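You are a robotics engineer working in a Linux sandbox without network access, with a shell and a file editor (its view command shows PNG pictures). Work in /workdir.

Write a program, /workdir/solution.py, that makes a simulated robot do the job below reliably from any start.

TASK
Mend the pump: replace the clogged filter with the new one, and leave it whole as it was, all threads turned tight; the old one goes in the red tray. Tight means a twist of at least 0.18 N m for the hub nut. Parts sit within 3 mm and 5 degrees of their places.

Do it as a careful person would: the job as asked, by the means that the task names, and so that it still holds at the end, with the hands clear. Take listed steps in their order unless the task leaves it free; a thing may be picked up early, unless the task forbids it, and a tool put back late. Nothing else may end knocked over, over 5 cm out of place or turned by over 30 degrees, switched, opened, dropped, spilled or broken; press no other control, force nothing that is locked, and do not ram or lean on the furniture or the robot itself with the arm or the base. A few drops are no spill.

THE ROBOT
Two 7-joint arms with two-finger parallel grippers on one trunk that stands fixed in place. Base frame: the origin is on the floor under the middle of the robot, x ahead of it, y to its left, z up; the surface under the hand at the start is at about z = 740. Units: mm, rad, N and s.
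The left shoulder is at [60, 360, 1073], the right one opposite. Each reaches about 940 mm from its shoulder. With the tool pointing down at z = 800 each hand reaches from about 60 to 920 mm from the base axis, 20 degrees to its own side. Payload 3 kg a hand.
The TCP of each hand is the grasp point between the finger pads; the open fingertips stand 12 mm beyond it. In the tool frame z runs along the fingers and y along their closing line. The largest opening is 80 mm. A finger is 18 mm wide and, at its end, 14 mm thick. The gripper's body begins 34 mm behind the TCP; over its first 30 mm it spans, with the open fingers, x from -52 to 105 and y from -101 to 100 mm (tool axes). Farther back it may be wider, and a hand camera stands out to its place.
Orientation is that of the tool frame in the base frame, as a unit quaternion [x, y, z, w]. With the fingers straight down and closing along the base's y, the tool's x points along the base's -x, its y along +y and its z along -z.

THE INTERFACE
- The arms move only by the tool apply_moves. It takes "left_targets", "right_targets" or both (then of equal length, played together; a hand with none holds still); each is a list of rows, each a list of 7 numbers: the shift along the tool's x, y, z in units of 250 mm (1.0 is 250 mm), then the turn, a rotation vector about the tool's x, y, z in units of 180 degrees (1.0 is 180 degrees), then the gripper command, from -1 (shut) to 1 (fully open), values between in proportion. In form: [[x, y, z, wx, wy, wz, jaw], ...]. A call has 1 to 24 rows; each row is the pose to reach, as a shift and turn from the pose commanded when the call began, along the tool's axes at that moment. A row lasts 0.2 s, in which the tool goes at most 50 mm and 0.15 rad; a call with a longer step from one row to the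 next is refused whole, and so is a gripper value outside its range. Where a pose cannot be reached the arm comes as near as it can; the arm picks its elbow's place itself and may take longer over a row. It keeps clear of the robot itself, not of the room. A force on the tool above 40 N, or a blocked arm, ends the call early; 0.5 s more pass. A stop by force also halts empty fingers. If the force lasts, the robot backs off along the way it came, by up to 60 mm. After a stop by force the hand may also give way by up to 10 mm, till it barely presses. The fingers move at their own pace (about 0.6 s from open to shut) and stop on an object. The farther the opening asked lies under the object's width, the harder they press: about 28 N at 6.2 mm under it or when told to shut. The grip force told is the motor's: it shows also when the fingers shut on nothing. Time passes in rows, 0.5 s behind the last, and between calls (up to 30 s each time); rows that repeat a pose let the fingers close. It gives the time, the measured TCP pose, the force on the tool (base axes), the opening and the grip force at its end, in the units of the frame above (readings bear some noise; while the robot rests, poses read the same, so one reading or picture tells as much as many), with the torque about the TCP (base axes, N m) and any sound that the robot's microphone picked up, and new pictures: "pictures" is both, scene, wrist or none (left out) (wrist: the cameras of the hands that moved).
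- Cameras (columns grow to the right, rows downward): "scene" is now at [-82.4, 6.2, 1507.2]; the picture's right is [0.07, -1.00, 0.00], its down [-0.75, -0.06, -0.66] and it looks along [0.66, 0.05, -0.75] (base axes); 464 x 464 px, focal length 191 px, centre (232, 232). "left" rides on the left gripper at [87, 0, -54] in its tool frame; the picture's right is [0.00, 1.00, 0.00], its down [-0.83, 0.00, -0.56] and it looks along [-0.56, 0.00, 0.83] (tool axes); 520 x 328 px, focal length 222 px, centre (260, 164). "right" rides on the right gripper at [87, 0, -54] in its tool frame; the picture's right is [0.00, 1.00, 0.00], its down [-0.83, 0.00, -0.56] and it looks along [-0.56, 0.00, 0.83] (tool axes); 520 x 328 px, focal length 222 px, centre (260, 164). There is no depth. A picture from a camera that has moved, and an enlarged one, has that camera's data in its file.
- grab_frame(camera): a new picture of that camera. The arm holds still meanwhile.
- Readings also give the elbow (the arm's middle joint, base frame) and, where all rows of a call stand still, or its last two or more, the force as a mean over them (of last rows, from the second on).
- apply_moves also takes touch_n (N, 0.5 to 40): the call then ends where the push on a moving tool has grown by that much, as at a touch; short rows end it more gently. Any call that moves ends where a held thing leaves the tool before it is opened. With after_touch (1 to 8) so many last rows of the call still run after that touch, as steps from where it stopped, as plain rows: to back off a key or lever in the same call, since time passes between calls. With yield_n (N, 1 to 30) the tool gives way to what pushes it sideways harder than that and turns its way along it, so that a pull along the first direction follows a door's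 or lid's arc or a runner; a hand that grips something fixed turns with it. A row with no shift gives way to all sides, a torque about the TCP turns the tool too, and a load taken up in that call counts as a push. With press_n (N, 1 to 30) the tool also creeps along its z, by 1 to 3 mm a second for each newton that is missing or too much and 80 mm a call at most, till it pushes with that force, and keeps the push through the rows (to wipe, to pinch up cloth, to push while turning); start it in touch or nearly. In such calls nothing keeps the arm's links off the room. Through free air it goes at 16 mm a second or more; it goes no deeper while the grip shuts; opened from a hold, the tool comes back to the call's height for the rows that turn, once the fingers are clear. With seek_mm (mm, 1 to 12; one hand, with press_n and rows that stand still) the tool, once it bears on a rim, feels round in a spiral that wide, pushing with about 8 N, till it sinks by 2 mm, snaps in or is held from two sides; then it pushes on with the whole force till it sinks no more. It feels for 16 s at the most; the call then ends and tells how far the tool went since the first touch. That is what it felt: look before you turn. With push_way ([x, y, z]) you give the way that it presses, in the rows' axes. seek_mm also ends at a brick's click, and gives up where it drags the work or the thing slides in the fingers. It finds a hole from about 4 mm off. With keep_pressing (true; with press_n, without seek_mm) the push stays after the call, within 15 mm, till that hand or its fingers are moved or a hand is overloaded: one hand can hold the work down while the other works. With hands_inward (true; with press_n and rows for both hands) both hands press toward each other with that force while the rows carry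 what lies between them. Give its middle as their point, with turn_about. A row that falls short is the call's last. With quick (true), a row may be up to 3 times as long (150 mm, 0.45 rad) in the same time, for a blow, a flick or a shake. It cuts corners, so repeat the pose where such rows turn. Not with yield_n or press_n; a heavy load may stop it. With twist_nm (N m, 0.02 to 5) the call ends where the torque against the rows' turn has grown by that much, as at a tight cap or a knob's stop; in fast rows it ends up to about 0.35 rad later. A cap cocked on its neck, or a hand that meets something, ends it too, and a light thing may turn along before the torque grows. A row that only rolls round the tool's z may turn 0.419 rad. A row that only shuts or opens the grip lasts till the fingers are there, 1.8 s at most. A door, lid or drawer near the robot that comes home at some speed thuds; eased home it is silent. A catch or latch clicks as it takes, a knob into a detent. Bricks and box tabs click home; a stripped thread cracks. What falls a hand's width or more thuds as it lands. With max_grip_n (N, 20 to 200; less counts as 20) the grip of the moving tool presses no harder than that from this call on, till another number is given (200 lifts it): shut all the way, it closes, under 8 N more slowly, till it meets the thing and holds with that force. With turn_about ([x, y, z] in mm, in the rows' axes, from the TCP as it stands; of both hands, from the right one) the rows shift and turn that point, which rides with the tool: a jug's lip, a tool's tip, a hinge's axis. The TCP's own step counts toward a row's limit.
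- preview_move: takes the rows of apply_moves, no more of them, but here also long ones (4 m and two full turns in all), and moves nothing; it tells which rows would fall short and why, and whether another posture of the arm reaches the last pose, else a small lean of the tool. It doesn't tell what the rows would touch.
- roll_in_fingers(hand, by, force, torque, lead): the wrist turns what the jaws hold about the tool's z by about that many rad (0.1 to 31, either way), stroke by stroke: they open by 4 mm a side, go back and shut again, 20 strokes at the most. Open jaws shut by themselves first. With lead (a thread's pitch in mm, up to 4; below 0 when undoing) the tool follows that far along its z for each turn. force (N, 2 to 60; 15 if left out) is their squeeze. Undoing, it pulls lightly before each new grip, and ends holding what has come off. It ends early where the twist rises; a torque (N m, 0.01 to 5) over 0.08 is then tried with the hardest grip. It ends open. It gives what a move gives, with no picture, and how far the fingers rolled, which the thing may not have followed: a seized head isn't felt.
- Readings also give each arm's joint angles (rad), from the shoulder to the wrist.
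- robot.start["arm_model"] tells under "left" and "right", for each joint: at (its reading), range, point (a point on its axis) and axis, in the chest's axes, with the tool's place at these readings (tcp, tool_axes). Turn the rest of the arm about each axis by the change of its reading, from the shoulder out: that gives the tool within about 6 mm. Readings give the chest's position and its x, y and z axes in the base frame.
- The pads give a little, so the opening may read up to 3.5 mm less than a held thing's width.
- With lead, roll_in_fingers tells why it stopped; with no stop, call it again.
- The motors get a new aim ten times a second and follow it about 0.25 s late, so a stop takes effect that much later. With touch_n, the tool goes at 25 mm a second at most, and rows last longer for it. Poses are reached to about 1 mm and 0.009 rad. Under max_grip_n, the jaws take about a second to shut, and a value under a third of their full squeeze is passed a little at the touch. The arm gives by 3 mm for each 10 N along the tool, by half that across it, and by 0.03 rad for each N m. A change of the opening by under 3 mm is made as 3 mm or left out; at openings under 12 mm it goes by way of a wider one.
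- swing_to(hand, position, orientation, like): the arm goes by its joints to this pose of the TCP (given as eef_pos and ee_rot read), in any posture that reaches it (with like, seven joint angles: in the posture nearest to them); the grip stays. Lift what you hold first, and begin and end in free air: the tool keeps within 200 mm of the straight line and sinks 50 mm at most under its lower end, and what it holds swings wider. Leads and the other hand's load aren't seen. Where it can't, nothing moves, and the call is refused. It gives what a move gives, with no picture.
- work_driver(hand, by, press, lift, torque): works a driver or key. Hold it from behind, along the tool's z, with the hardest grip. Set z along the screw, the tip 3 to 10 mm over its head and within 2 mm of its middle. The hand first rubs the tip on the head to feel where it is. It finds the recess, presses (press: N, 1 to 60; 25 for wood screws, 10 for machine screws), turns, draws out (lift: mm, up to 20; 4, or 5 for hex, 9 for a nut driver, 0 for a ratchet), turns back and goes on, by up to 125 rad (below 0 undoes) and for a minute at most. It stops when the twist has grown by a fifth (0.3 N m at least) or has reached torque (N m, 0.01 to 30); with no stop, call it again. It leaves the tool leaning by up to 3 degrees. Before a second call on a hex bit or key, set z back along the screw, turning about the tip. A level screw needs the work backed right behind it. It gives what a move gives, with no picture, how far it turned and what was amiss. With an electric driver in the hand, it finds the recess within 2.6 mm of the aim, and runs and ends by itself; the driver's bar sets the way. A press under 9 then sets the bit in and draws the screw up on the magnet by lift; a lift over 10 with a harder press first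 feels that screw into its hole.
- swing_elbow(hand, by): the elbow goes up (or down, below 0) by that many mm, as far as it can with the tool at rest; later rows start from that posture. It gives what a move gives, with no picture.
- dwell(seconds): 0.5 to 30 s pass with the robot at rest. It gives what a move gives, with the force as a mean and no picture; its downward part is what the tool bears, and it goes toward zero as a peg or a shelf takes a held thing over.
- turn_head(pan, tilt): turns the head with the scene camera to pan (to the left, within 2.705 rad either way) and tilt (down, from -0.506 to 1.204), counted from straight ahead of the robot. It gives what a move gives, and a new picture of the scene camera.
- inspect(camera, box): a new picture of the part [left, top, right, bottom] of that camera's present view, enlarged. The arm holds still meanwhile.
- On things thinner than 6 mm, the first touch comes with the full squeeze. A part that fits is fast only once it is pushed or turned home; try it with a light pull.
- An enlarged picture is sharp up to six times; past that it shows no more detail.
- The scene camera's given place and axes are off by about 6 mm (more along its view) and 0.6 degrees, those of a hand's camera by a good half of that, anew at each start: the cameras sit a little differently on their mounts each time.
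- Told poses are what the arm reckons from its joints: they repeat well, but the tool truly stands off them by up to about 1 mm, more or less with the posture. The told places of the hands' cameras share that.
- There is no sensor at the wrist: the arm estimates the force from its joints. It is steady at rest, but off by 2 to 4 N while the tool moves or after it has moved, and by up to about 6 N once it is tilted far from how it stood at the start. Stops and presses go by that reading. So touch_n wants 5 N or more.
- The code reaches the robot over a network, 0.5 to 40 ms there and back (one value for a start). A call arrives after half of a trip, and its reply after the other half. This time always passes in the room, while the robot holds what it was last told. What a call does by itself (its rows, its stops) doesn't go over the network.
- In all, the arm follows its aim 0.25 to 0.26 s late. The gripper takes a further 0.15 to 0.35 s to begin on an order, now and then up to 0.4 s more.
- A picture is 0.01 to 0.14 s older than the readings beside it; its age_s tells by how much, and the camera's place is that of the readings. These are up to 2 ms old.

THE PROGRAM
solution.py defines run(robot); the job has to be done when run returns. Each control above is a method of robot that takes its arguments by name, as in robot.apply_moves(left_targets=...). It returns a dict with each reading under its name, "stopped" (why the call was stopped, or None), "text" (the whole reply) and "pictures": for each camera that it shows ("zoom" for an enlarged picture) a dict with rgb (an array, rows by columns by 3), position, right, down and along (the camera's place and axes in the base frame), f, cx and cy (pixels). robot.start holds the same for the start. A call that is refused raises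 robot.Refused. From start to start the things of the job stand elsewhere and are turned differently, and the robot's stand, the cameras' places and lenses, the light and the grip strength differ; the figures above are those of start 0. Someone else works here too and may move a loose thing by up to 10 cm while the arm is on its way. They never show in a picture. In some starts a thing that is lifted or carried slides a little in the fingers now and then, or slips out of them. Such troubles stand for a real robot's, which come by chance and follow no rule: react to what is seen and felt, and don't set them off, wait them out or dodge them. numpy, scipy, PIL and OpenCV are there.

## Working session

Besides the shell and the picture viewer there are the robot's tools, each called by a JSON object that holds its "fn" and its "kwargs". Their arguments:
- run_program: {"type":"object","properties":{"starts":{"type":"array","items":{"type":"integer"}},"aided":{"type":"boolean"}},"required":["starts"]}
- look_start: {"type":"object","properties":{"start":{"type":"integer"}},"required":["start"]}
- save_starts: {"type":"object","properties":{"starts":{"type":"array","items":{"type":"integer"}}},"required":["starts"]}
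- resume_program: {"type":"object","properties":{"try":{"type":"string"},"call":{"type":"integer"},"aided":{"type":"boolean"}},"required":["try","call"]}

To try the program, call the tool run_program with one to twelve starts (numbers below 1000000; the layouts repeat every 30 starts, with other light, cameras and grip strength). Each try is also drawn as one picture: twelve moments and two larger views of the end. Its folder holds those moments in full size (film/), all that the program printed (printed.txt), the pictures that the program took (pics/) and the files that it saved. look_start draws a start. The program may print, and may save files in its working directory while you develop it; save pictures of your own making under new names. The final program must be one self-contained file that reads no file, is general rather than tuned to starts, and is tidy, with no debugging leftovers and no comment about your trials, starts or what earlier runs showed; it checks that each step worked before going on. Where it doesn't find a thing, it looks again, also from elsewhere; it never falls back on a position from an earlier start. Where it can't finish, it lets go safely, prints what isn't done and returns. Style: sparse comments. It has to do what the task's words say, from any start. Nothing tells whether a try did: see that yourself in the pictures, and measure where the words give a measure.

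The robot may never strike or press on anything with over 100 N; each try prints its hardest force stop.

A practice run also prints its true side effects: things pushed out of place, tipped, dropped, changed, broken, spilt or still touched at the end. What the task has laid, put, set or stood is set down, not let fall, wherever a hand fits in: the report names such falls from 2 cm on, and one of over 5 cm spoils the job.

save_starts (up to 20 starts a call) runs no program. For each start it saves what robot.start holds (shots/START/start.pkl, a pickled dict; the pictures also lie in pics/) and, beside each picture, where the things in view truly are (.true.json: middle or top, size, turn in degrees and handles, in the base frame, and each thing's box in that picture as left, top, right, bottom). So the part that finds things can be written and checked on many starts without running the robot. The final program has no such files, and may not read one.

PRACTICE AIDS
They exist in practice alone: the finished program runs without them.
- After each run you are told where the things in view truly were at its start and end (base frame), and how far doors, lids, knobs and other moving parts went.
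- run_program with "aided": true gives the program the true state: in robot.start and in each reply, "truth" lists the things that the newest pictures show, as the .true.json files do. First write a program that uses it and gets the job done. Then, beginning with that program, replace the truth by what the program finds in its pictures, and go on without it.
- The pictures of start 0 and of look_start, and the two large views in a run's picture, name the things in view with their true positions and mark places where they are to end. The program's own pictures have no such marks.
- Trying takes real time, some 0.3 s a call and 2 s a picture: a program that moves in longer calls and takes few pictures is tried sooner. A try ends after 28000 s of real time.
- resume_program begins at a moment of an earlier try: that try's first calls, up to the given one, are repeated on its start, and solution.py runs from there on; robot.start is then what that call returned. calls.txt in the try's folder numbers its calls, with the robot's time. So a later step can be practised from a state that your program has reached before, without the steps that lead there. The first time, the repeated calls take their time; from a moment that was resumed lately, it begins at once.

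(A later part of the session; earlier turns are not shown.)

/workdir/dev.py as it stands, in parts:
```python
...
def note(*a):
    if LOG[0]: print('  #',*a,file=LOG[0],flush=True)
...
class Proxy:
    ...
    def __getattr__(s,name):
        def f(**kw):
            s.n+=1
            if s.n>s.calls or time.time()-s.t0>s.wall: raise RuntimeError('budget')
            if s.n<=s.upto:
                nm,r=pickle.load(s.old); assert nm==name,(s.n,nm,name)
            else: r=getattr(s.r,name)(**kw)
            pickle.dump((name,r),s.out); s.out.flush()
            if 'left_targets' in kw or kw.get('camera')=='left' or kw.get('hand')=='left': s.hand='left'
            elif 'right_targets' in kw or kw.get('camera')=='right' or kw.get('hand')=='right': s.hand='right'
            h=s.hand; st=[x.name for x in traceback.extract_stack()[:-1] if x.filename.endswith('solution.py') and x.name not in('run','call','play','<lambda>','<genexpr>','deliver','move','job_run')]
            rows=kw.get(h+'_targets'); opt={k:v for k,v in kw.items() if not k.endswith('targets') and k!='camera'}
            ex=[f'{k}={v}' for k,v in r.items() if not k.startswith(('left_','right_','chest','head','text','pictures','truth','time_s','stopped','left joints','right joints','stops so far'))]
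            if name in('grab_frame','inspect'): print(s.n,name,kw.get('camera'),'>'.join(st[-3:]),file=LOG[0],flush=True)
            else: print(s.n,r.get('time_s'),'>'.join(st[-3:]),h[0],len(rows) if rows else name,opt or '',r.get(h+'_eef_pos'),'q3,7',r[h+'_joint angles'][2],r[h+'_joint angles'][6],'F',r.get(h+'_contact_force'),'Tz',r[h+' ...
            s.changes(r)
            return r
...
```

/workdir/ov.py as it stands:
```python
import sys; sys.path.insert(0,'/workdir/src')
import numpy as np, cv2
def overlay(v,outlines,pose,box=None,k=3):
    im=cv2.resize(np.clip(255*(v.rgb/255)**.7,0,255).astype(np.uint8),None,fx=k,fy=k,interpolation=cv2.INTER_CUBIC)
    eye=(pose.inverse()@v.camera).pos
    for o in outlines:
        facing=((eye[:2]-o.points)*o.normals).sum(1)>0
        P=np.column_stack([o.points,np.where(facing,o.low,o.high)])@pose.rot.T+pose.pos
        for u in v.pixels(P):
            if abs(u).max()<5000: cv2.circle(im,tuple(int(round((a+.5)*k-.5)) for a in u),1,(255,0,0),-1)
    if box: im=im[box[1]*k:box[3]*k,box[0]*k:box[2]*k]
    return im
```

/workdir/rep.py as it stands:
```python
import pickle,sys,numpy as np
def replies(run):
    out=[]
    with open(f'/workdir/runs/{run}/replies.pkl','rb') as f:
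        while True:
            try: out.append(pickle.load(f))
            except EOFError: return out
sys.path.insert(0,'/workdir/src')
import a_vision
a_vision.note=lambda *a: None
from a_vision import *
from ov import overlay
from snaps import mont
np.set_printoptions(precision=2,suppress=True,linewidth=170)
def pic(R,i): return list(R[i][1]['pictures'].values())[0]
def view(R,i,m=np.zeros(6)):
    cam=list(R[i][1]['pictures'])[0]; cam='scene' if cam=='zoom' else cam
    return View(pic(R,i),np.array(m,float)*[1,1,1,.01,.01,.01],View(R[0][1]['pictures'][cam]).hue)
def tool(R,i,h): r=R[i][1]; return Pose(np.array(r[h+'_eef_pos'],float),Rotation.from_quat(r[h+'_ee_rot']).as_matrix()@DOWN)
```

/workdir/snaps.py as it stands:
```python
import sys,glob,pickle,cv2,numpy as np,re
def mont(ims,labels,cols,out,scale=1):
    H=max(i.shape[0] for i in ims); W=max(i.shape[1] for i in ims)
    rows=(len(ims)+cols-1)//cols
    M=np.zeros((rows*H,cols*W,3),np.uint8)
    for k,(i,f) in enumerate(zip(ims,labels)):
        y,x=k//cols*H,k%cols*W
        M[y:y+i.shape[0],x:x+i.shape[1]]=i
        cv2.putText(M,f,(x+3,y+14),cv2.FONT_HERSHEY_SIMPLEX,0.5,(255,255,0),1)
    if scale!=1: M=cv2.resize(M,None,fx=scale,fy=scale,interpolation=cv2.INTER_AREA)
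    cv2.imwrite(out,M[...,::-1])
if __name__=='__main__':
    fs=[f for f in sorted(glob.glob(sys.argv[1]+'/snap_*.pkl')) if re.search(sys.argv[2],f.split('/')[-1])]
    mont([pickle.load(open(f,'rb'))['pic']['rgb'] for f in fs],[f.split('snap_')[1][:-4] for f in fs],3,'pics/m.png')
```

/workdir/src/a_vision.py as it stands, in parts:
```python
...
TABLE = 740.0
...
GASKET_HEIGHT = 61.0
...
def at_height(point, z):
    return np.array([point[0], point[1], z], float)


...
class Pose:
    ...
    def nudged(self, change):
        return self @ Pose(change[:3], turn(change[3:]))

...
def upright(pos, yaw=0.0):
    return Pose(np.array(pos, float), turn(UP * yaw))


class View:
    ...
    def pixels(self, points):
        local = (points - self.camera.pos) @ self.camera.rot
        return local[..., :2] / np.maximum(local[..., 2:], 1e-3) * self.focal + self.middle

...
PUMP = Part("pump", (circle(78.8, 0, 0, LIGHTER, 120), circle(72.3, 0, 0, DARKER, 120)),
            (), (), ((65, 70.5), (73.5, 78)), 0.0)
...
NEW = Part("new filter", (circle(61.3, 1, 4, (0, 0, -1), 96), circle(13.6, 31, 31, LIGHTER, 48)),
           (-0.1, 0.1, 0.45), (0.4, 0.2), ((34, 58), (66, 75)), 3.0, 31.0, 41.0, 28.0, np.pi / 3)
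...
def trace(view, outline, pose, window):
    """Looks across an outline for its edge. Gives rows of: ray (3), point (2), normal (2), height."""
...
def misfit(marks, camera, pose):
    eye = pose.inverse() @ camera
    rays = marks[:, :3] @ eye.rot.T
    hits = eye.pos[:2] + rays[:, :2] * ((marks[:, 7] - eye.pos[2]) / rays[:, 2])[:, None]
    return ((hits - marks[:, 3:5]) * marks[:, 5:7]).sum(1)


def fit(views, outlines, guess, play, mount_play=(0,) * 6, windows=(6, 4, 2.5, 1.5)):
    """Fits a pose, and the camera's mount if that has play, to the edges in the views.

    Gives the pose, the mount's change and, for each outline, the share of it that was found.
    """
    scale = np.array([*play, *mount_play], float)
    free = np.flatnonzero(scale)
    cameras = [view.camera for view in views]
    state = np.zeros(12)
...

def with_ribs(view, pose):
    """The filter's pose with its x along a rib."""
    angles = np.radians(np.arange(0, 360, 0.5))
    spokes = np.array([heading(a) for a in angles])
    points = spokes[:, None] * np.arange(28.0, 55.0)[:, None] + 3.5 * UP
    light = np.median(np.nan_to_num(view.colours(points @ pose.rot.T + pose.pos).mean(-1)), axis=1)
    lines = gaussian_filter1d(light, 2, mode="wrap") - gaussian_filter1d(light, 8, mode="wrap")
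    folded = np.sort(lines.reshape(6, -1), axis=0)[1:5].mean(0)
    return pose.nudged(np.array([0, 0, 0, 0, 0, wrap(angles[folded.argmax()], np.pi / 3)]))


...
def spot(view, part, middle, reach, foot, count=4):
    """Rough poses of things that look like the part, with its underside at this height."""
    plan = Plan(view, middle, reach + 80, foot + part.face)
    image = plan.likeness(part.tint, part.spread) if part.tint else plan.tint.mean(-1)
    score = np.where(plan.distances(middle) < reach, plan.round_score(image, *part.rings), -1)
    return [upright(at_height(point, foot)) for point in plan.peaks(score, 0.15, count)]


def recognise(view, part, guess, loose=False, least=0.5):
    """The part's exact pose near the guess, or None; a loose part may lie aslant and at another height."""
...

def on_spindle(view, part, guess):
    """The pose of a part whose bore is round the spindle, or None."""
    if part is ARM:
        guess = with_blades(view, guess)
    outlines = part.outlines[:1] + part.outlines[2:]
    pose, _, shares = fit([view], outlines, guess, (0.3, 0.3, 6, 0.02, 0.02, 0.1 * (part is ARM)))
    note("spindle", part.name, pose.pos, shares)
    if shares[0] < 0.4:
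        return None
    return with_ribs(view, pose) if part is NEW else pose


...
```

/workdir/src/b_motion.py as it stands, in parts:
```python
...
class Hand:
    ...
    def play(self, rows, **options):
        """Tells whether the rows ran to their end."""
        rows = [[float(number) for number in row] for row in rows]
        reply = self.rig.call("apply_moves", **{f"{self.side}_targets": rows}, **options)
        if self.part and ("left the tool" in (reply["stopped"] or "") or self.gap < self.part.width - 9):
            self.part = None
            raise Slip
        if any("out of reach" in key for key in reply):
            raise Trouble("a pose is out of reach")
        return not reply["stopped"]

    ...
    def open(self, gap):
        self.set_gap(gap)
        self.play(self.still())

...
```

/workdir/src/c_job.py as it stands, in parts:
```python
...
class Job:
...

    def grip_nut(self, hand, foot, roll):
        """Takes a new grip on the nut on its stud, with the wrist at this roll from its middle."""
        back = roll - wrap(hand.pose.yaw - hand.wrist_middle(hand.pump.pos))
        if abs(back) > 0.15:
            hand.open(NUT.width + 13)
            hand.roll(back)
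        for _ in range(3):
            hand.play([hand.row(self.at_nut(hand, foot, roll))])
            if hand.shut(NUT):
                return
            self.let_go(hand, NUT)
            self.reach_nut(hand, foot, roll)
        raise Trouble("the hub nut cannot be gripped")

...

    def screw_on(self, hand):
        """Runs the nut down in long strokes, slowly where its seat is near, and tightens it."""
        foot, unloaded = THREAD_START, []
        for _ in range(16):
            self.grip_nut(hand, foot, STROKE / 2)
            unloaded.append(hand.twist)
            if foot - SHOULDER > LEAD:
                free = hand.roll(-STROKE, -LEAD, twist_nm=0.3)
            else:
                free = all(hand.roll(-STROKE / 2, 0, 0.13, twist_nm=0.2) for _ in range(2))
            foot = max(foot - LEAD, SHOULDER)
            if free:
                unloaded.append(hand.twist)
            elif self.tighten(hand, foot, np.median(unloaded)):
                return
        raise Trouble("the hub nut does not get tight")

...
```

View /workdir/runs/016_start3/film.png

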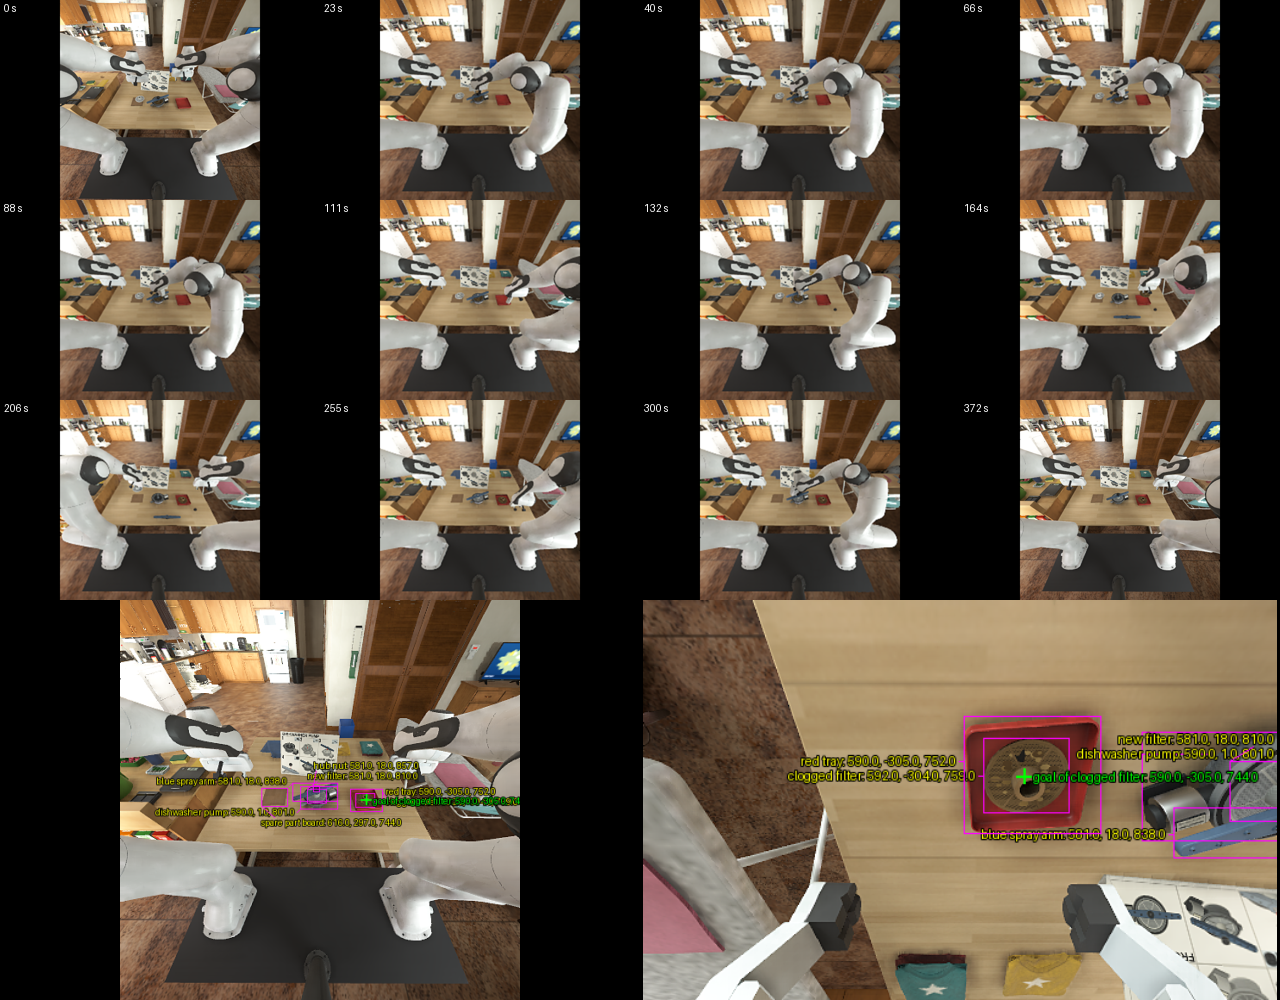

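```bash
cd /workdir; cat runs/016_start3/printed.txt | head -20; cat runs/015_start0/log.txt | cut -c1-170 | grep -v TRUE | tail -n 60; cat keep/* 2>/dev/null | wc -l; ls keep
```

```text
The pump is mended.
calls 250 wall 514
4167
027_right.json
027_right.png
028_right.json
028_right.png
029_zoom.json
029_zoom.png
031_right.json
031_right.pngcat: runs/015_start0/log.txt: No such file or directory
```

```bash
cd /workdir; ls runs/015_start0; cut -c1-160 runs/015_start0/printed.txt | head -120; cat runs/015_start0/solution.py | tail -n 60
```

```text
calls.txt
film
film.png
printed.txt
solution.py
[{'name': 'hub nut', 'centre': [595.0, 35.0, 863.0], 'size': [33.0, 33.0, 19.0], 'yaw': -117.0, 'tilt': 0, 'foot_top_z': [854.0, 873.0]}]
turn 329.1  867.2 q7 0.96 Fz -1.8 Tz -0.08 g 30.0 28.0 | nut -30.0 853.0 arm -125.0 pump -124.0 
turn 338.4  866.6 q7 0.956 Fz -0.1 Tz -0.1 g 30.8 28.6 | nut 55.0 852.0 arm -125.0 pump -124.0 
turn 347.4  865.6 q7 0.96 Fz -1.1 Tz -0.21 g 31.5 27.9 | nut 140.0 851.0 arm -125.0 pump -124.0 
turn 355.8  864.2 q7 0.96 Fz -0.7 Tz -0.07 g 32.3 27.8 | nut -135.0 850.0 arm -125.0 pump -124.0 
turn 364.5  863.5 q7 0.956 Fz 0.1 Tz -0.13 g 32.3 28.3 | nut -51.0 849.0 arm -125.0 pump -124.0 
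rif 410.9 the twist at the wrist rose to the torque asked for 861.6 q7 0.62 Fz -0.8 Tz -0.11 g 50.5 0.0 | nut 144.0 847.0 arm -125.0 pump -124.0 [('fingers roll
time_s: 410.9
left_eef_pos: [481.0, 400.1, 1039.9]
left_ee_rot: [0.001, 1.0, 0.001, -0.001]
left_contact_force: [1.0, -1.0, 0.1]
left_mean force: [0.97, -1.02, 0.07]
left_wrist_torque: [0.18, 0.15, 0.03]
left_finger_gap: 80.2
left_grip_force: 0.0
left_joint angles: [-0.105, -0.339, 0.01, 2.517, 0.002, 0.965, -0.099]
left_elbow: [32.8, 355.9, 1398.1]
right_eef_pos: [593.9, 35.2, 861.6]
right_ee_rot: [0.278, 0.961, 0.001, -0.001]
right_contact_force: [2.5, 0.1, -0.8]
right_mean force: [2.59, 0.1, -0.89]
right_wrist_torque: [-0.13, 0.26, -0.11]
right_finger_gap: 50.5
right_grip_force: 0.0
right_joint angles: [-1.595, -1.107, 1.967, 1.679, 1.117, 1.169, 0.62]
right_elbow: [143.9, -65.0, 1186.1]

[{'name': 'hub nut', 'centre': [594.0, 35.0, 857.0], 'size': [33.0, 33.0, 19.0], 'yaw': 144.0, 'tilt': 0, 'foot_top_z': [847.0, 866.0]}]
grip 412.7  861.5 q7 0.62 Fz -1.0 Tz -0.1 g 32.3 28.2 | nut 144.0 847.0 arm -125.0 pump -124.0 
inc 413.4  861.5 q7 0.651 Fz -1.7 Tz 0.15 g 32.3 27.8 | nut 142.0 847.0 arm -125.0 pump -124.0 
inc 414.1  861.5 q7 0.691 Fz -1.0 Tz 0.2 g 32.3 27.9 | nut 140.0 847.0 arm -125.0 pump -124.0 
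inc 414.8  861.5 q7 0.731 Fz 0.3 Tz 0.19 g 32.3 28.1 | nut 138.0 847.0 arm -125.0 pump -124.0 
inc 415.5  861.5 q7 0.766 Fz -2.2 Tz 0.18 g 32.3 27.8 | nut 136.0 847.0 arm -125.0 pump -124.0 
inc 416.2  861.5 q7 0.801 Fz -2.2 Tz 0.32 g 32.3 27.7 | nut 135.0 847.0 arm -125.0 pump -124.0 
inc 416.9  861.5 q7 0.845 Fz -2.3 Tz 0.34 g 32.7 28.0 | nut 135.0 847.0 arm -125.0 pump -124.0 
inc 417.6  861.5 q7 0.881 Fz -3.3 Tz 0.26 g 32.3 27.9 | nut 135.0 847.0 arm -125.0 pump -124.0 
inc 418.4  861.5 q7 0.92 Fz -1.6 Tz 0.24 g 32.3 28.6 | nut 135.0 847.0 arm -125.0 pump -124.0 
inc 419.1  861.5 q7 0.958 Fz 0.4 Tz 0.18 g 32.3 28.2 | nut 134.0 847.0 arm -125.0 pump -124.0 
inc 419.8  861.5 q7 1.0 Fz -1.0 Tz 0.05 g 31.9 28.3 | nut 134.0 847.0 arm -125.0 pump -124.0 
inc 420.6  861.5 q7 1.042 Fz -1.6 Tz 0.03 g 31.9 28.1 | nut 134.0 847.0 arm -125.0 pump -124.0 
inc 421.3  861.5 q7 1.086 Fz -0.9 Tz -0.01 g 31.5 28.6 | nut 134.0 847.0 arm -125.0 pump -124.0 
inc 422.0  861.5 q7 1.124 Fz -0.9 Tz 0.11 g 31.2 27.8 | nut 134.0 847.0 arm -125.0 pump -124.0 
inc 422.7  861.5 q7 1.168 Fz -1.0 Tz -0.06 g 30.8 27.6 | nut 134.0 847.0 arm -125.0 pump -124.0 
inc 423.4  861.5 q7 1.206 Fz -0.2 Tz -0.11 g 30.4 27.6 | nut 134.0 847.0 arm -125.0 pump -124.0 
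inc 424.1  861.5 q7 1.23 Fz -0.6 Tz 0.28 g 30.0 27.8 | nut 134.0 847.0 arm -125.0 pump -124.0 
inc 424.8  861.5 q7 1.265 Fz -0.9 Tz 0.45 g 30.0 27.5 | nut 132.0 847.0 arm -125.0 pump -124.0 
inc 425.5  861.5 q7 1.304 Fz -1.2 Tz 0.33 g 30.0 28.2 | nut 130.0 847.0 arm -125.0 pump -124.0 
inc 426.2  861.5 q7 1.342 Fz 0.2 Tz 0.57 g 30.0 28.3 | nut 128.0 847.0 arm -125.0 pump -124.0 
inc 426.9  861.5 q7 1.386 Fz -1.9 Tz 0.32 g 30.0 27.8 | nut 126.0 847.0 arm -125.0 pump -125.0 
inc 427.6  861.5 q7 1.419 Fz -1.2 Tz 0.54 g 30.0 28.3 | nut 125.0 847.0 arm -126.0 pump -125.0 
inc 428.3  861.5 q7 1.459 Fz -0.9 Tz 0.68 g 30.8 27.4 | nut 125.0 847.0 arm -126.0 pump -125.0 
import sys; sys.path.insert(0,'/workdir')
from lib import *
def run(robot):
    b=Bot(robot,calls=150,wall=900); h='right'
    def st(tag):
        r=b.last; T={t['name']:t for t in r['truth']}
        ex=[(k,v) for k,v in r.items() if not k.startswith(('left_','right_','chest','head','text','pictures','truth','time_s','stopped','left joints','right joints'))]
        print(tag,r['time_s'],(r['stopped'] or '')[:90],r[h+'_eef_pos'][2],'q7',r[h+'_joint angles'][6],'Fz',r[h+'_contact_force'][2],'Tz',r[h+'_wrist_torque'][2],'g',r[h+'_finger_gap'],r[h+'_grip_force'],'| nut',T['hub nut']['yaw'],T['hub nut']['foot_top_z'][0],'arm',T['blue spray arm']['yaw'],'pump',T['dishwasher pump']['yaw'],ex or '')
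    print([t for t in b.last['truth'] if t['name']=='hub nut'])
    S=4.8
    for i in range(5):
        b.rows(h,[[0,0,1.25*S/6.283*(k+1)/12/250,0,0,S*(k+1)/12/np.pi,-1] for k in range(12)],twist_nm=0.3); st('turn')
        b.grip(h,46)
        b.rows(h,[[0,0,0,0,0,-(S if i<4 else S/2)*(k+1)/12/np.pi,b.jaw[h]] for k in range(12)]); b.grip(h,0)
    for i in range(3):
        r=b.call('roll_in_fingers',hand=h,by=15,lead=1.25,torque=0.25,force=20); st('rif')
        if 'tight' in r['text'] or 'twist' in r['text']: break
    print(r['text'][:700])
    print([t for t in b.last['truth'] if t['name']=='hub nut'])
    b.grip(h,0,max_grip_n=200); st('grip')
    for i in range(22):
        b.rows(h,[[0,0,0,0,0,0.04/np.pi,-1]]); st('inc')
```

```bash
cd /workdir; cat > tq.py <<'E'
from rep import *
for run in sys.argv[1:]:
    R=replies(run); L=open(f'runs/{run}/log.txt').read().splitlines()
    names={int(l.split()[0]):l.split()[2] for l in L if l[0].isdigit()}
    for h in ('right',):
        T=np.array([r[h+'_wrist_torque'] for n,r in R[1:] if n=='apply_moves'])
        print(run,'sd',T.std(0),'diff sd',np.diff(T,axis=0).std(0)/2**.5)
    print([ (i,names[i].split('>')[-1][:2],R[i][1]['right_wrist_torque'][2]) for i in names if 'screw_on' in names[i] or 'tighten' in names[i] or (i>150 and 'grip_nut' in names[i])])
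    print(R[-3][1]['text'][:1500])
E
python3 tq.py 016_start2
```

```text
016_start2 sd [0.12 0.12 0.1 ] diff sd [0.09 0.09 0.07]
[(210, 'op', 0.16), (211, 'ro', 0.03), (212, 'gr', 0.11), (213, 'sh', 0.01), (214, 'ro', 0.01), (215, 'op', 0.03), (216, 'ro', 0.06), (217, 'gr', 0.09), (218, 'sh', 0.0), (219, 'ro', -0.04), (220, 'op', -0.18), (221, 'ro', -0.19), (222, 'gr', -0.14), (223, 'sh', -0.19), (224, 'ro', 0.05), (225, 'op', 0.03), (226, 'ro', -0.13), (227, 'gr', -0.03), (228, 'sh', -0.05), (229, 'ro', 0.07), (230, 'ro', 0.09), (231, 'ro', 0.07), (232, 'ro', 0.11), (233, 'ro', 0.15), (234, 'ro', -0.02), (235, 'ro', -0.01), (236, 'ro', 0.08), (237, 'ro', -0.09), (238, 'ro', 0.03), (239, 'ro', 0.03), (240, 'ro', 0.07), (241, 'ro', 0.15), (242, 'ro', -0.05), (243, 'ro', 0.05), (244, 'ro', 0.09), (245, 'op', 0.05), (246, 'ro', -0.04), (247, 'gr', -0.12), (248, 'sh', -0.15), (249, 'ro', 0.06), (250, 'op', -0.01), (251, 'ro', -0.05), (252, 'gr', -0.14), (253, 'sh', -0.13), (254, 'ro', 0.05), (255, 'op', 0.06), (256, 'ro', -0.12), (257, 'gr', -0.05), (258, 'sh', -0.16), (259, 'ro', -0.09), (260, 'op', -0.05), (261, 'ro', -0.16), (262, 'gr', -0.16), (263, 'sh', -0.14), (264, 'ro', -0.01), (265, 'gr', -0.02), (266, 'sh', -0.02), (267, 'ro', -0.05), (268, 'ro', -0.09), (269, 'ro', 0.09), (270, 'ro', 0.08), (271, 'ro', 0.1), (272, 'ro', 0.08), (273, 'ro', 0.01), (274, 'ro', 0.04), (275, 'ro', 0.23), (276, 'ro', 0.14), (277, 'ro', 0.15), (278, 'ro', 0.08), (279, 'ro', 0.08), (280, 'ro', 0.02), (281, 'ro', 0.19), (282, 'ro', 0.07), (283, 'op', 0.07), (284, 'ro', 0.03), (285, 'gr', 0.02), (286, 'sh', -0.05), (287, 'ro', -0.03), (288, 'ro', -0.16), (289, 'op', -0.18), (290, 'ro', -0.11), (291, 'gr', -0.04), (292, 'sh', 0.0), (293, 'ro', 0.13), (294, 'ro', 0.08), (295, 'ro', 0.07),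 (296, 'ro', -0.03), (297, 'ro', -0.04), (298, 'ro', -0.02), (299, 'ro', -0.04), (300, 'ro', -0.08), (301, 'ro', -0.05), (302, 'ro', 0.04), (303, 'ro', -0.05), (304, 'ro', 0.01), (305, 'ro', 0.15), (306, 'ro', -0.09), (307, 'ro', -0.01), (308, 'ro', -0.08), (309, 'op', -0.13), (310, 'ro', 0.02), (311, 'gr', -0.04), (312, 'sh', -0.01), (313, 'ro', 0.05), (314, 'ro', 0.08), (315, 'op', -0.03), (316, 'ro', -0.04), (317, 'gr', 0.04), (318, 'sh', -0.08), (319, 'ro', -0.11), (320, 'op', -0.02), (321, 'ro', -0.11), (322, 'gr', -0.01), (323, 'sh', -0.06), (324, 'ro', 0.0), (325, 'ro', 0.06), (326, 'ro', 0.19), (327, 'ro', 0.13), (328, 'ro', 0.07), (329, 'ro', 0.1), (330, 'ro', 0.23), (331, 'ro', 0.24), (332, 'ro', 0.24), (333, 'ro', 0.29), (334, 'ro', 0.35)]
time_s: 464.4
left_eef_pos: [480.3, 400.5, 1040.1]
left_ee_rot: [0.0, 1.0, 0.0, 0.0]
left_contact_force: [0.3, 0.5, -0.2]
left_wrist_torque: [-0.15, 0.27, -0.03]
left_finger_gap: 79.9
left_grip_force: 0.1
left_joint angles: [-0.059, -0.342, -0.037, 2.52, -0.014, 0.963, -0.084]
left_elbow: [30.9, 360.9, 1398.0]
right_eef_pos: [475.7, 21.8, 896.5]
right_ee_rot: [0.92, -0.391, -0.002, -0.001]
right_contact_force: [0.9, 1.8, 0.0]
right_wrist_torque: [-0.27, 0.04, 0.15]
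right_finger_gap: 49.3
right_grip_force: 0.0
right_joint angles: [0.269, 0.335, 0.476, 2.162, -0.232, 0.693, -1.436]
right_elbow: [217.0, -278.2, 1347.0]
right joints allow a turn about the tool's z of: [3.665, -2.618]
chest position: [-0.1, -0.1, 1072.9]
chest axes: [[1.0, 0.0, 0.0], [0.0, 1.0, 0.0], [0.0, 0.0, 1.0]]
head pan, tilt: [0.0, 0.85]
```

```bash
cd /workdir; cat > tq2.py <<'E'
from rep import *
R=replies('016_start2')
for i in range(320,338): r=R[i][1]; print(i,R[i][0],r.get('time_s'),r.get('left_wrist_torque'),r.get('left_contact_force'),r.get('right_wrist_torque'),r.get('right_contact_force'),r.get('right_finger_gap'),r.get('right_joint angles',[0]*7)[6],r.get('right_ee_rot'))
for i in range(1,len(R)):
    if R[i][0]=='grab_frame' and i<40: print(i,R[i-1][1].get('right_wrist_torque'),R[i][1].get('right_wrist_torque'))
E
python3 tq2.py; grep -n "twist\|TRUE" runs/016_start2/log.txt | tail -n 30 | cut -c1-150
```

```text
320 apply_moves 448.4 [-0.22, 0.18, 0.01] [-0.2, 0.4, -0.4] [-0.4, 0.0, -0.02] [0.7, 3.7, -0.3] 46.2 -2.623 [0.962, 0.271, -0.002, -0.001]
321 apply_moves 449.7 [-0.28, 0.17, 0.02] [-0.2, 0.7, -0.3] [-0.46, 0.14, -0.11] [0.3, 3.8, -0.3] 46.2 -1.372 [0.915, -0.404, -0.004, 0.001]
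322 apply_moves 450.4 [-0.25, 0.15, 0.01] [-0.3, 0.5, -0.4] [-0.44, 0.0, -0.01] [0.6, 3.2, -0.3] 46.2 -1.365 [0.916, -0.402, 0.0, -0.001]
323 apply_moves 452.1 [-0.26, 0.18, 0.0] [-0.2, 0.6, -0.3] [-0.46, 0.03, -0.06] [1.7, 5.1, -0.6] 32.3 -1.365 [0.916, -0.402, 0.0, -0.001]
324 apply_moves 452.8 [-0.25, 0.18, 0.02] [-0.1, 0.5, -0.6] [-0.5, 0.02, 0.0] [0.6, 3.5, 0.0] 32.3 -1.335 [0.909, -0.417, 0.0, -0.001]
325 apply_moves 453.5 [-0.25, 0.18, 0.0] [-0.1, 0.6, -0.4] [-0.27, 0.06, 0.06] [0.7, 3.0, 0.2] 32.3 -1.297 [0.9, -0.436, 0.0, -0.001]
326 apply_moves 454.2 [-0.24, 0.19, 0.02] [0.0, 0.5, -0.4] [-0.38, -0.08, 0.19] [0.2, 2.8, 0.4] 32.3 -1.258 [0.891, -0.454, 0.0, -0.001]
327 apply_moves 454.9 [-0.25, 0.18, 0.01] [-0.2, 0.5, -0.5] [-0.4, -0.15, 0.13] [0.1, 2.8, 0.5] 32.3 -1.223 [0.882, -0.472, 0.0, -0.001]
328 apply_moves 455.6 [-0.24, 0.16, 0.0] [-0.3, 0.4, -0.4] [-0.51, -0.05, 0.07] [0.7, 3.6, 0.6] 32.3 -1.187 [0.873, -0.488, 0.0, -0.001]
329 apply_moves 456.3 [-0.23, 0.15, 0.01] [-0.4, 0.5, -0.2] [-0.42, -0.1, 0.1] [1.0, 4.2, 0.9] 32.3 -1.152 [0.863, -0.505, 0.0, -0.001]
330 apply_moves 457.0 [-0.23, 0.16, 0.02] [-0.4, 0.3, -0.5] [-0.22, -0.01, 0.23] [-0.9, 4.9, 2.7] 32.3 -1.122 [0.854, -0.52, 0.0, 0.0]
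331 apply_moves 457.7 [-0.21, 0.19, 0.01] [-0.2, 0.3, -0.4] [-0.36, 0.11, 0.24] [1.5, 6.9, 0.7] 32.3 -1.086 [0.843, -0.537, 0.0, 0.001]
332 apply_moves 458.4 [-0.23, 0.17, 0.0] [-0.2, 0.4, -0.3] [-0.25, 0.3, 0.24] [1.3, 6.2, 0.7] 32.3 -1.052 [0.834, -0.551, 0.0, 0.001]
333 apply_moves 459.1 [-0.23, 0.17, 0.01] [-0.2, 0.3, -0.2] [-0.27, 0.15, 0.29] [2.0, 6.9, 0.3] 32.3 -1.014 [0.823, -0.568, 0.001, 0.0]
334 apply_moves 459.9 [-0.25, 0.18, 0.0] [-0.2, 0.7, -0.4] [-0.43, 0.31, 0.35] [0.7, 5.0, 1.7] 32.3 -0.979 [0.812, -0.584, 0.0, 0.001]
335 apply_moves 461.8 [-0.24, 0.17, 0.01] [-0.2, 0.5, -0.4] [-0.41, 0.07, -0.07] [0.7, 2.5, 0.8] 49.3 -0.977 [0.812, -0.584, 0.0, 0.001]
336 apply_moves 462.9 [-0.19, 0.26, -0.03] [0.3, 0.5, -0.4] [-0.29, 0.17, -0.1] [0.9, 3.0, 1.8] 49.3 -1.0 [0.807, -0.591, 0.003, -0.001]
337 apply_moves 464.4 [-0.15, 0.27, -0.03] [0.3, 0.5, -0.2] [-0.27, 0.04, 0.15] [0.9, 1.8, 0.0] 49.3 -1.436 [0.92, -0.391, -0.002, -0.001]
6 [-0.3, 0.02, 0.07] None
8 [-0.27, 0.05, 0.09] None
10 [-0.06, -0.04, -0.09] None
12 [-0.15, -0.05, -0.15] None
14 [-0.08, -0.28, -0.13] None
16 [-0.38, 0.02, 0.1] None
20 [-0.34, 0.17, -0.05] None
544:  TRUE N[476,21,858] y15 t0 f848
548:313 433.8 fit_nut>screw_on>roll r 19 {'twist_nm': 0.2} [475.7, 21.6, 861.7] q3,7 0.318 -0.724 F [3.7, 1.2, 0.8] Tz 0.05 g 31.6 
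549:  TRUE N[476,21,857] y-122 t0 f848
550:314 439.3 fit_nut>screw_on>roll r 19 {'twist_nm': 0.2} [475.8, 21.3, 861.2] q3,7 -0.072 1.503 F [4.3, 3.7, 0.7] Tz 0.08 g 31.6 
551:  TRUE N[476,21,857] y101 t0 f847
556:319 447.3 fit_nut>screw_on>roll r 19 {'twist_nm': 0.2} [475.8, 21.3, 861.7] q3,7 0.688 -2.625 F [0.2, 4.0, 0.3] Tz -0.11 g 32.0 stopped in row 3 (
557:  TRUE N[476,21,857] y82 t0 f847
562:  TRUE N[476,21,857] y83 t0 f847
564:  TRUE N[476,21,857] y81 t0 f847
565:  # twist 0 0.04 -0.04 32.3
567:  TRUE N[476,21,857] y78 t0 f847
568:  # twist 1 0.1 -0.04 32.3
570:  TRUE N[476,21,857] y76 t0 f847
571:  # twist 2 0.24 -0.04 32.3
573:  TRUE N[476,21,857] y74 t0 f847
574:  # twist 3 0.18 -0.04 32.3
576:  TRUE N[476,21,857] y71 t0 f847
577:  # twist 4 0.12 -0.04 32.3
579:  TRUE N[476,21,857] y69 t0 f847
580:  # twist 5 0.15 -0.04 32.3
582:  TRUE N[476,21,857] y67 t0 f847
583:  # twist 6 0.28 -0.04 32.3
585:  TRUE N[476,21,857] y65 t0 f847
586:  # twist 7 0.28 -0.04 32.3
588:  TRUE N[476,21,857] y63 t0 f847
589:  # twist 8 0.28 -0.04 32.3
591:  TRUE N[476,21,857] y61 t0 f847
592:  # twist 9 0.34 -0.04 32.3
594:  TRUE N[476,21,857] y59 t0 f847
595:  # twist 10 0.39 -0.04 32.3
```

```bash
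cd /workdir; cat ov.py; cat > t1.py <<'E'
from rep import *
R=replies('016_start1'); m=[-0.,-2.82,0.35,0.77,-0.35,0.1]
v=view(R,133,m)
g=spot(v,NEW,np.array([530,165,0.]),130,748); print([x.pos for x in g])
p,_,sh=fit([v],NEW.outlines,g[0],(8,8,6,.15,.15,0),windows=(8,6,4,2.5,1.5)); print(p.pos,np.degrees(p.tilt),sh)
for o in NEW.outlines:
    mk,n=trace(v,o,p,1.5); print(len(mk),n,misfit(mk,v.camera,p).round(1))
print([ (t['name'],t['centre'],t.get('tilt')) for t in R[133][1]['truth']])
import cv2
c=v.pixels(p.pos).astype(int)
cv2.imwrite('/tmp/a.png',cv2.resize(pic(R,133)['rgb'][:,:,::-1],None,fx=2.4,fy=2.4,interpolation=cv2.INTER_CUBIC))
E
python3 t1.py
```

```text
import sys; sys.path.insert(0,'/workdir/src')
import numpy as np, cv2
def overlay(v,outlines,pose,box=None,k=3):
    im=cv2.resize(np.clip(255*(v.rgb/255)**.7,0,255).astype(np.uint8),None,fx=k,fy=k,interpolation=cv2.INTER_CUBIC)
    eye=(pose.inverse()@v.camera).pos
    for o in outlines:
        facing=((eye[:2]-o.points)*o.normals).sum(1)>0
        P=np.column_stack([o.points,np.where(facing,o.low,o.high)])@pose.rot.T+pose.pos
        for u in v.pixels(P):
            if abs(u).max()<5000: cv2.circle(im,tuple(int(round((a+.5)*k-.5)) for a in u),1,(255,0,0),-1)
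    if box: im=im[box[1]*k:box[3]*k,box[0]*k:box[2]*k]
    return im
[array([544., 169., 748.])]
[542.98 171.75 750.7 ] 0.7271031245508328 [1.   0.46]
96 96 [ 0.4  0.3  0.4  0.3 -0.   0.3  0.   0.  -0.1 -0.2 -0.   0.1 -0.   0.   0.1  0.1 -0.  -0.  -0.1 -0.1 -0.1 -0.1 -0.1 -0.1 -0.2 -0.3 -0.3 -0.2  0.1  0.   0.2  0.3  0.2
  0.3  0.3  0.3 -0.1  0.2  0.2  0.3 -0.2 -0.2  0.4  0.2  0.  -0.1  0.1 -0.3 -0.3 -0.2  0.1  0.1  0.2  0.6  0.4  0.  -0.2 -0.   0.   0.2  0.3  0.2  0.1  0.2  0.2  0.2
 -0.1 -0.1 -0.1  0.  -0.  -0.1 -0.1 -0.  -0.1  0.   0.1 -0.  -0.1  0.1 -0.1 -0.2 -0.1  0.  -0.   0.1 -0.2  0.2 -0.1 -0.3 -0.3 -0.2  0.1  0.3  0.1  0.6]
48 48 [-1.4 -1.5 -1.4 -1.4 -1.5 -1.5 -1.5 -1.5 -1.4 -1.3 -1.3 -1.2 -1.1 -1.  -1.  -1.1 -1.1 -0.9 -1.  -0.8 -0.6 -0.6 -0.5 -0.4 -0.3 -0.3 -0.3 -0.1 -0.   0.  -0.   0.   0.
  0.   0.  -0.1 -0.1 -0.3 -0.5 -0.6 -0.7 -0.7 -0.9 -1.  -1.1 -1.3 -1.3 -1.5]Traceback (most recent call last):
  File "/workdir/t1.py", line 8, in <module>
    print([ (t['name'],t['centre'],t.get('tilt')) for t in R[133][1]['truth']])
                       ~^^^^^^^^^^
KeyError: 'centre'
```

View /tmp/a.png

```text
The path /tmp/a.png does not exist. Please provide a valid path.
```

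```bash
cd /workdir; sed -i "s/for t in R\[133\]\[1\]\['truth'\]\])/for t in R[133][1]['truth'] if 'centre' in t])/" t1.py; python3 t1.py | tail -n 1
```

```text
[('dishwasher pump', [522.0, -70.0, 801.0], 0), ('new filter', [543.0, 171.0, 763.0], 0), ('blue spray arm', [391.0, -546.0, 750.0], 0), ('hub nut', [363.0, -263.0, 749.0], 0), ('clogged filter', [535.0, -353.0, 759.0], 0), ('spare part board', [492.0, 192.0, 744.0], 0), ('red tray', [536.0, -350.0, 752.0], 0), ('pump leaflet', [852.0, 8.0, 873.0], 0)]
```

View /tmp/a.png

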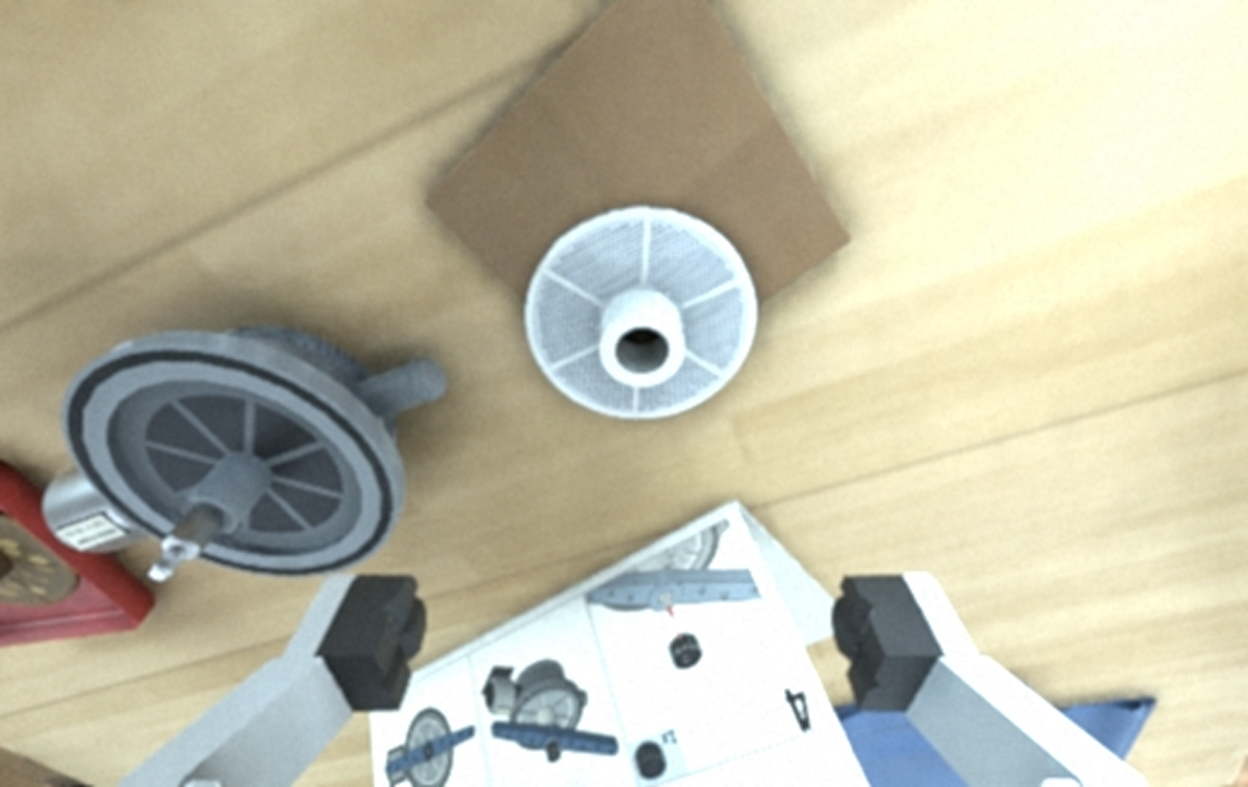

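```bash
cd /workdir; python3 - <<'E'
import re
s=open('src/a_vision.py').read()
old=s[s.index('def fit(views'):s.index('def with_ribs')]
new='''def fit(views, outlines, guess, play, mount_play=(0,) * 6, windows=(6, 4, 2.5, 1.5), sightings=None):
    """Fits a pose, and the camera's mount if that has play, to the edges in the views.

    The edges are first sought at each view's own sighting, if there are any.
    Gives the pose, the mount's change and, for each outline, the share of it that was found.
    """
    scale = np.array([*play, *mount_play], float)
    free = np.flatnonzero(scale)
    cameras = [view.camera for view in views]
    state = np.zeros(12)

    def misfits(at):
        pose = guess.nudged(at[:6] * scale[:6])
        eyes = [camera.nudged(at[6:] * scale[6:]) for camera in cameras]
        return [misfit(marks, eyes[i], pose) for i, marks, _ in traced]

    for window in windows:
        for view, camera in zip(views, cameras):
            view.camera = camera.nudged(state[6:] * scale[6:])
        poses = sightings or [guess.nudged(state[:6] * scale[:6])] * len(views)
        traced = [(i, *trace(view, outline, poses[i], 2.5 if sightings else window))
                  for outline in outlines for i, view in enumerate(views)]
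        sightings = None
        for softness in (window / 2, window / 4, window / 4, window / 5):
            errors = np.concatenate(misfits(state))
            slopes = np.column_stack([(np.concatenate(misfits(state + 1e-3 * np.eye(12)[k])) - errors) / 1e-3
                                      for k in free])
            weighted = slopes.T / (1 + (errors / softness) ** 2) ** 2
            state[free] -= np.linalg.solve(weighted @ slopes + np.eye(len(free)), weighted @ errors + state[free])
    for view, camera in zip(views, cameras):
        view.camera = camera
    tolerance = max(0.7, 0.9 * np.linalg.norm(cameras[0].pos - guess.pos) / views[0].focal)
    near = np.reshape([(abs(e) < tolerance).sum() for e in misfits(state)], (len(outlines), -1)).sum(1)
    seen = np.reshape([count for _, _, count in traced], (len(outlines), -1)).sum(1)
    return guess.nudged(state[:6] * scale[:6]), state[6:] * scale[6:], near / np.maximum(seen, 20)


'''
s=s.replace(old,new)
s=s.replace('''def on_spindle(''','''def sight(view, part, middle, reach, foot, loose):
    """The exact pose of the likeliest such part within reach of this point, or None."""
    poses = (recognise(view, part, guess, loose) for guess in spot(view, part, middle, reach, foot))
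    return next(filter(None, poses), None)


def measure_pump(views, near):
    """The pump's pose and the error of the camera's mount, from views on several sides; or None."""
    guess = upright(at_height(near, TABLE + GASKET_HEIGHT))
    seen = [(view, sight(view, PUMP, guess.pos, 30, guess.pos[2], True)) for view in views]
    seen = [pair for pair in seen if pair[1]]
    if len(seen) < 4:
        return None
    views, sightings = zip(*seen)
    pump, change, shares = fit(views, PUMP.outlines, guess, (10, 10, 1.5, 0, 0, 0), (3, 3, 4, 0.007, 0.007, 0.007),
                               (30, 4, 2.5, 1.5), sightings)
    note("measure", len(seen), pump.pos, change * [1, 1, 1, 100, 100, 100], shares)
    return (pump, change) if shares.min() > 0.75 else None


def on_spindle(''')
open('src/a_vision.py','w').write(s)
E
cat > t2.py <<'E'
from rep import *
import time
a_vision.note=print
for run in sys.argv[1:]:
    R=replies(run); L=open(f'runs/{run}/log.txt').read().splitlines()
    idx=[int(l.split()[0]) for l in L if 'grab_frame' in l and 'calibrate>look' in l]
    for k in range(0,len(idx)-4,5):
        V=[view(R,i) for i in idx[k:k+5]]
        h=list(R[idx[k]][1]['pictures'])[0]
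        near=tool(R,idx[k]-1,h).pos
        t=time.process_time(); measure_pump(V,near); print('   ',run,h,round(time.process_time()-t,2),[t['centre'] for t in R[idx[k]][1].get('truth',[]) if t['name']=='hub nut'])
        if run=='016_start4' and k==0: 
            import cv2; cv2.imwrite('/tmp/a.png',np.vstack([np.hstack([v.rgb for v in V[:3]]),np.hstack([V[3].rgb,V[4].rgb,V[4].rgb*0])])[:,:,::-1])
E
python3 t2.py 014_start0 016_start1 016_start2 016_start3 016_start4
```

```text
measure 5 [594.81  34.82 802.2 ] [ 1.01 -0.75 -5.51 -0.12  0.24  0.34] [0.77 0.75]
    014_start0 right 0.26 [[596.0, 35.0, 857.0]]
measure 5 [596.04  35.56 801.21] [ 2.05 -1.1  -1.29 -0.31 -0.1  -0.6 ] [0.99 0.99]
    014_start0 left 0.26 [[465.0, -361.0, 749.0]]
measure 5 [523.15 -50.34 801.72] [ 0.54 -0.78  1.33  0.57 -0.67  0.28] [0.77 0.74]
    016_start1 right 0.25 [[522.0, -51.0, 857.0]]
measure 5 [524.34 -51.35 800.65] [-0.   -2.84  0.33  0.76 -0.34  0.1 ] [0.99 0.98]
    016_start1 left 0.25 [[363.0, -263.0, 749.0]]
measure 5 [476.15  21.7  802.47] [-0.52 -0.97 -2.8   0.38  0.09 -0.29] [0.74 0.72]
    016_start2 right 0.25 [[476.0, 22.0, 857.0]]
measure 5 [475.5   22.34 800.73] [ 0.72  0.8  -4.3  -0.76  0.56 -0.14] [1.   0.99]
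    016_start2 left 0.22 [[337.0, -206.0, 749.0]]
measure 5 [581.1   18.12 801.93] [-0.85 -1.19 -0.66  0.01 -0.16 -0.56] [0.75 0.72]
    016_start3 right 0.2 [[582.0, 19.0, 857.0]]
measure 5 [581.19  19.21 801.57] [-2.36 -0.24  2.78  0.55 -0.39  0.29] [0.99 0.99]
    016_start3 left 0.2 [[437.0, -426.0, 749.0]]
measure 5 [623.51  79.42 802.15] [-2.17 -4.15 -4.39  0.43 -0.24 -0.37] [0.74 0.73]
    016_start4 right 0.18 [[623.0, 80.0, 857.0]]
measure 5 [623.51  79.29 802.76] [-1.51 -3.61 -4.91  0.44 -0.57 -0.3 ] [0.74 0.73]
    016_start4 right 0.24 [[623.0, 80.0, 857.0]]
measure 5 [623.49  79.43 801.97] [-1.77 -4.15 -4.28  0.38 -0.44 -0.41] [0.75 0.73]
    016_start4 right 0.25 [[623.0, 80.0, 857.0]][ WARN:0@3.410] global loadsave.cpp:1063 imwrite_ Unsupported depth image for selected encoder is fallbacked to CV_8U.
```

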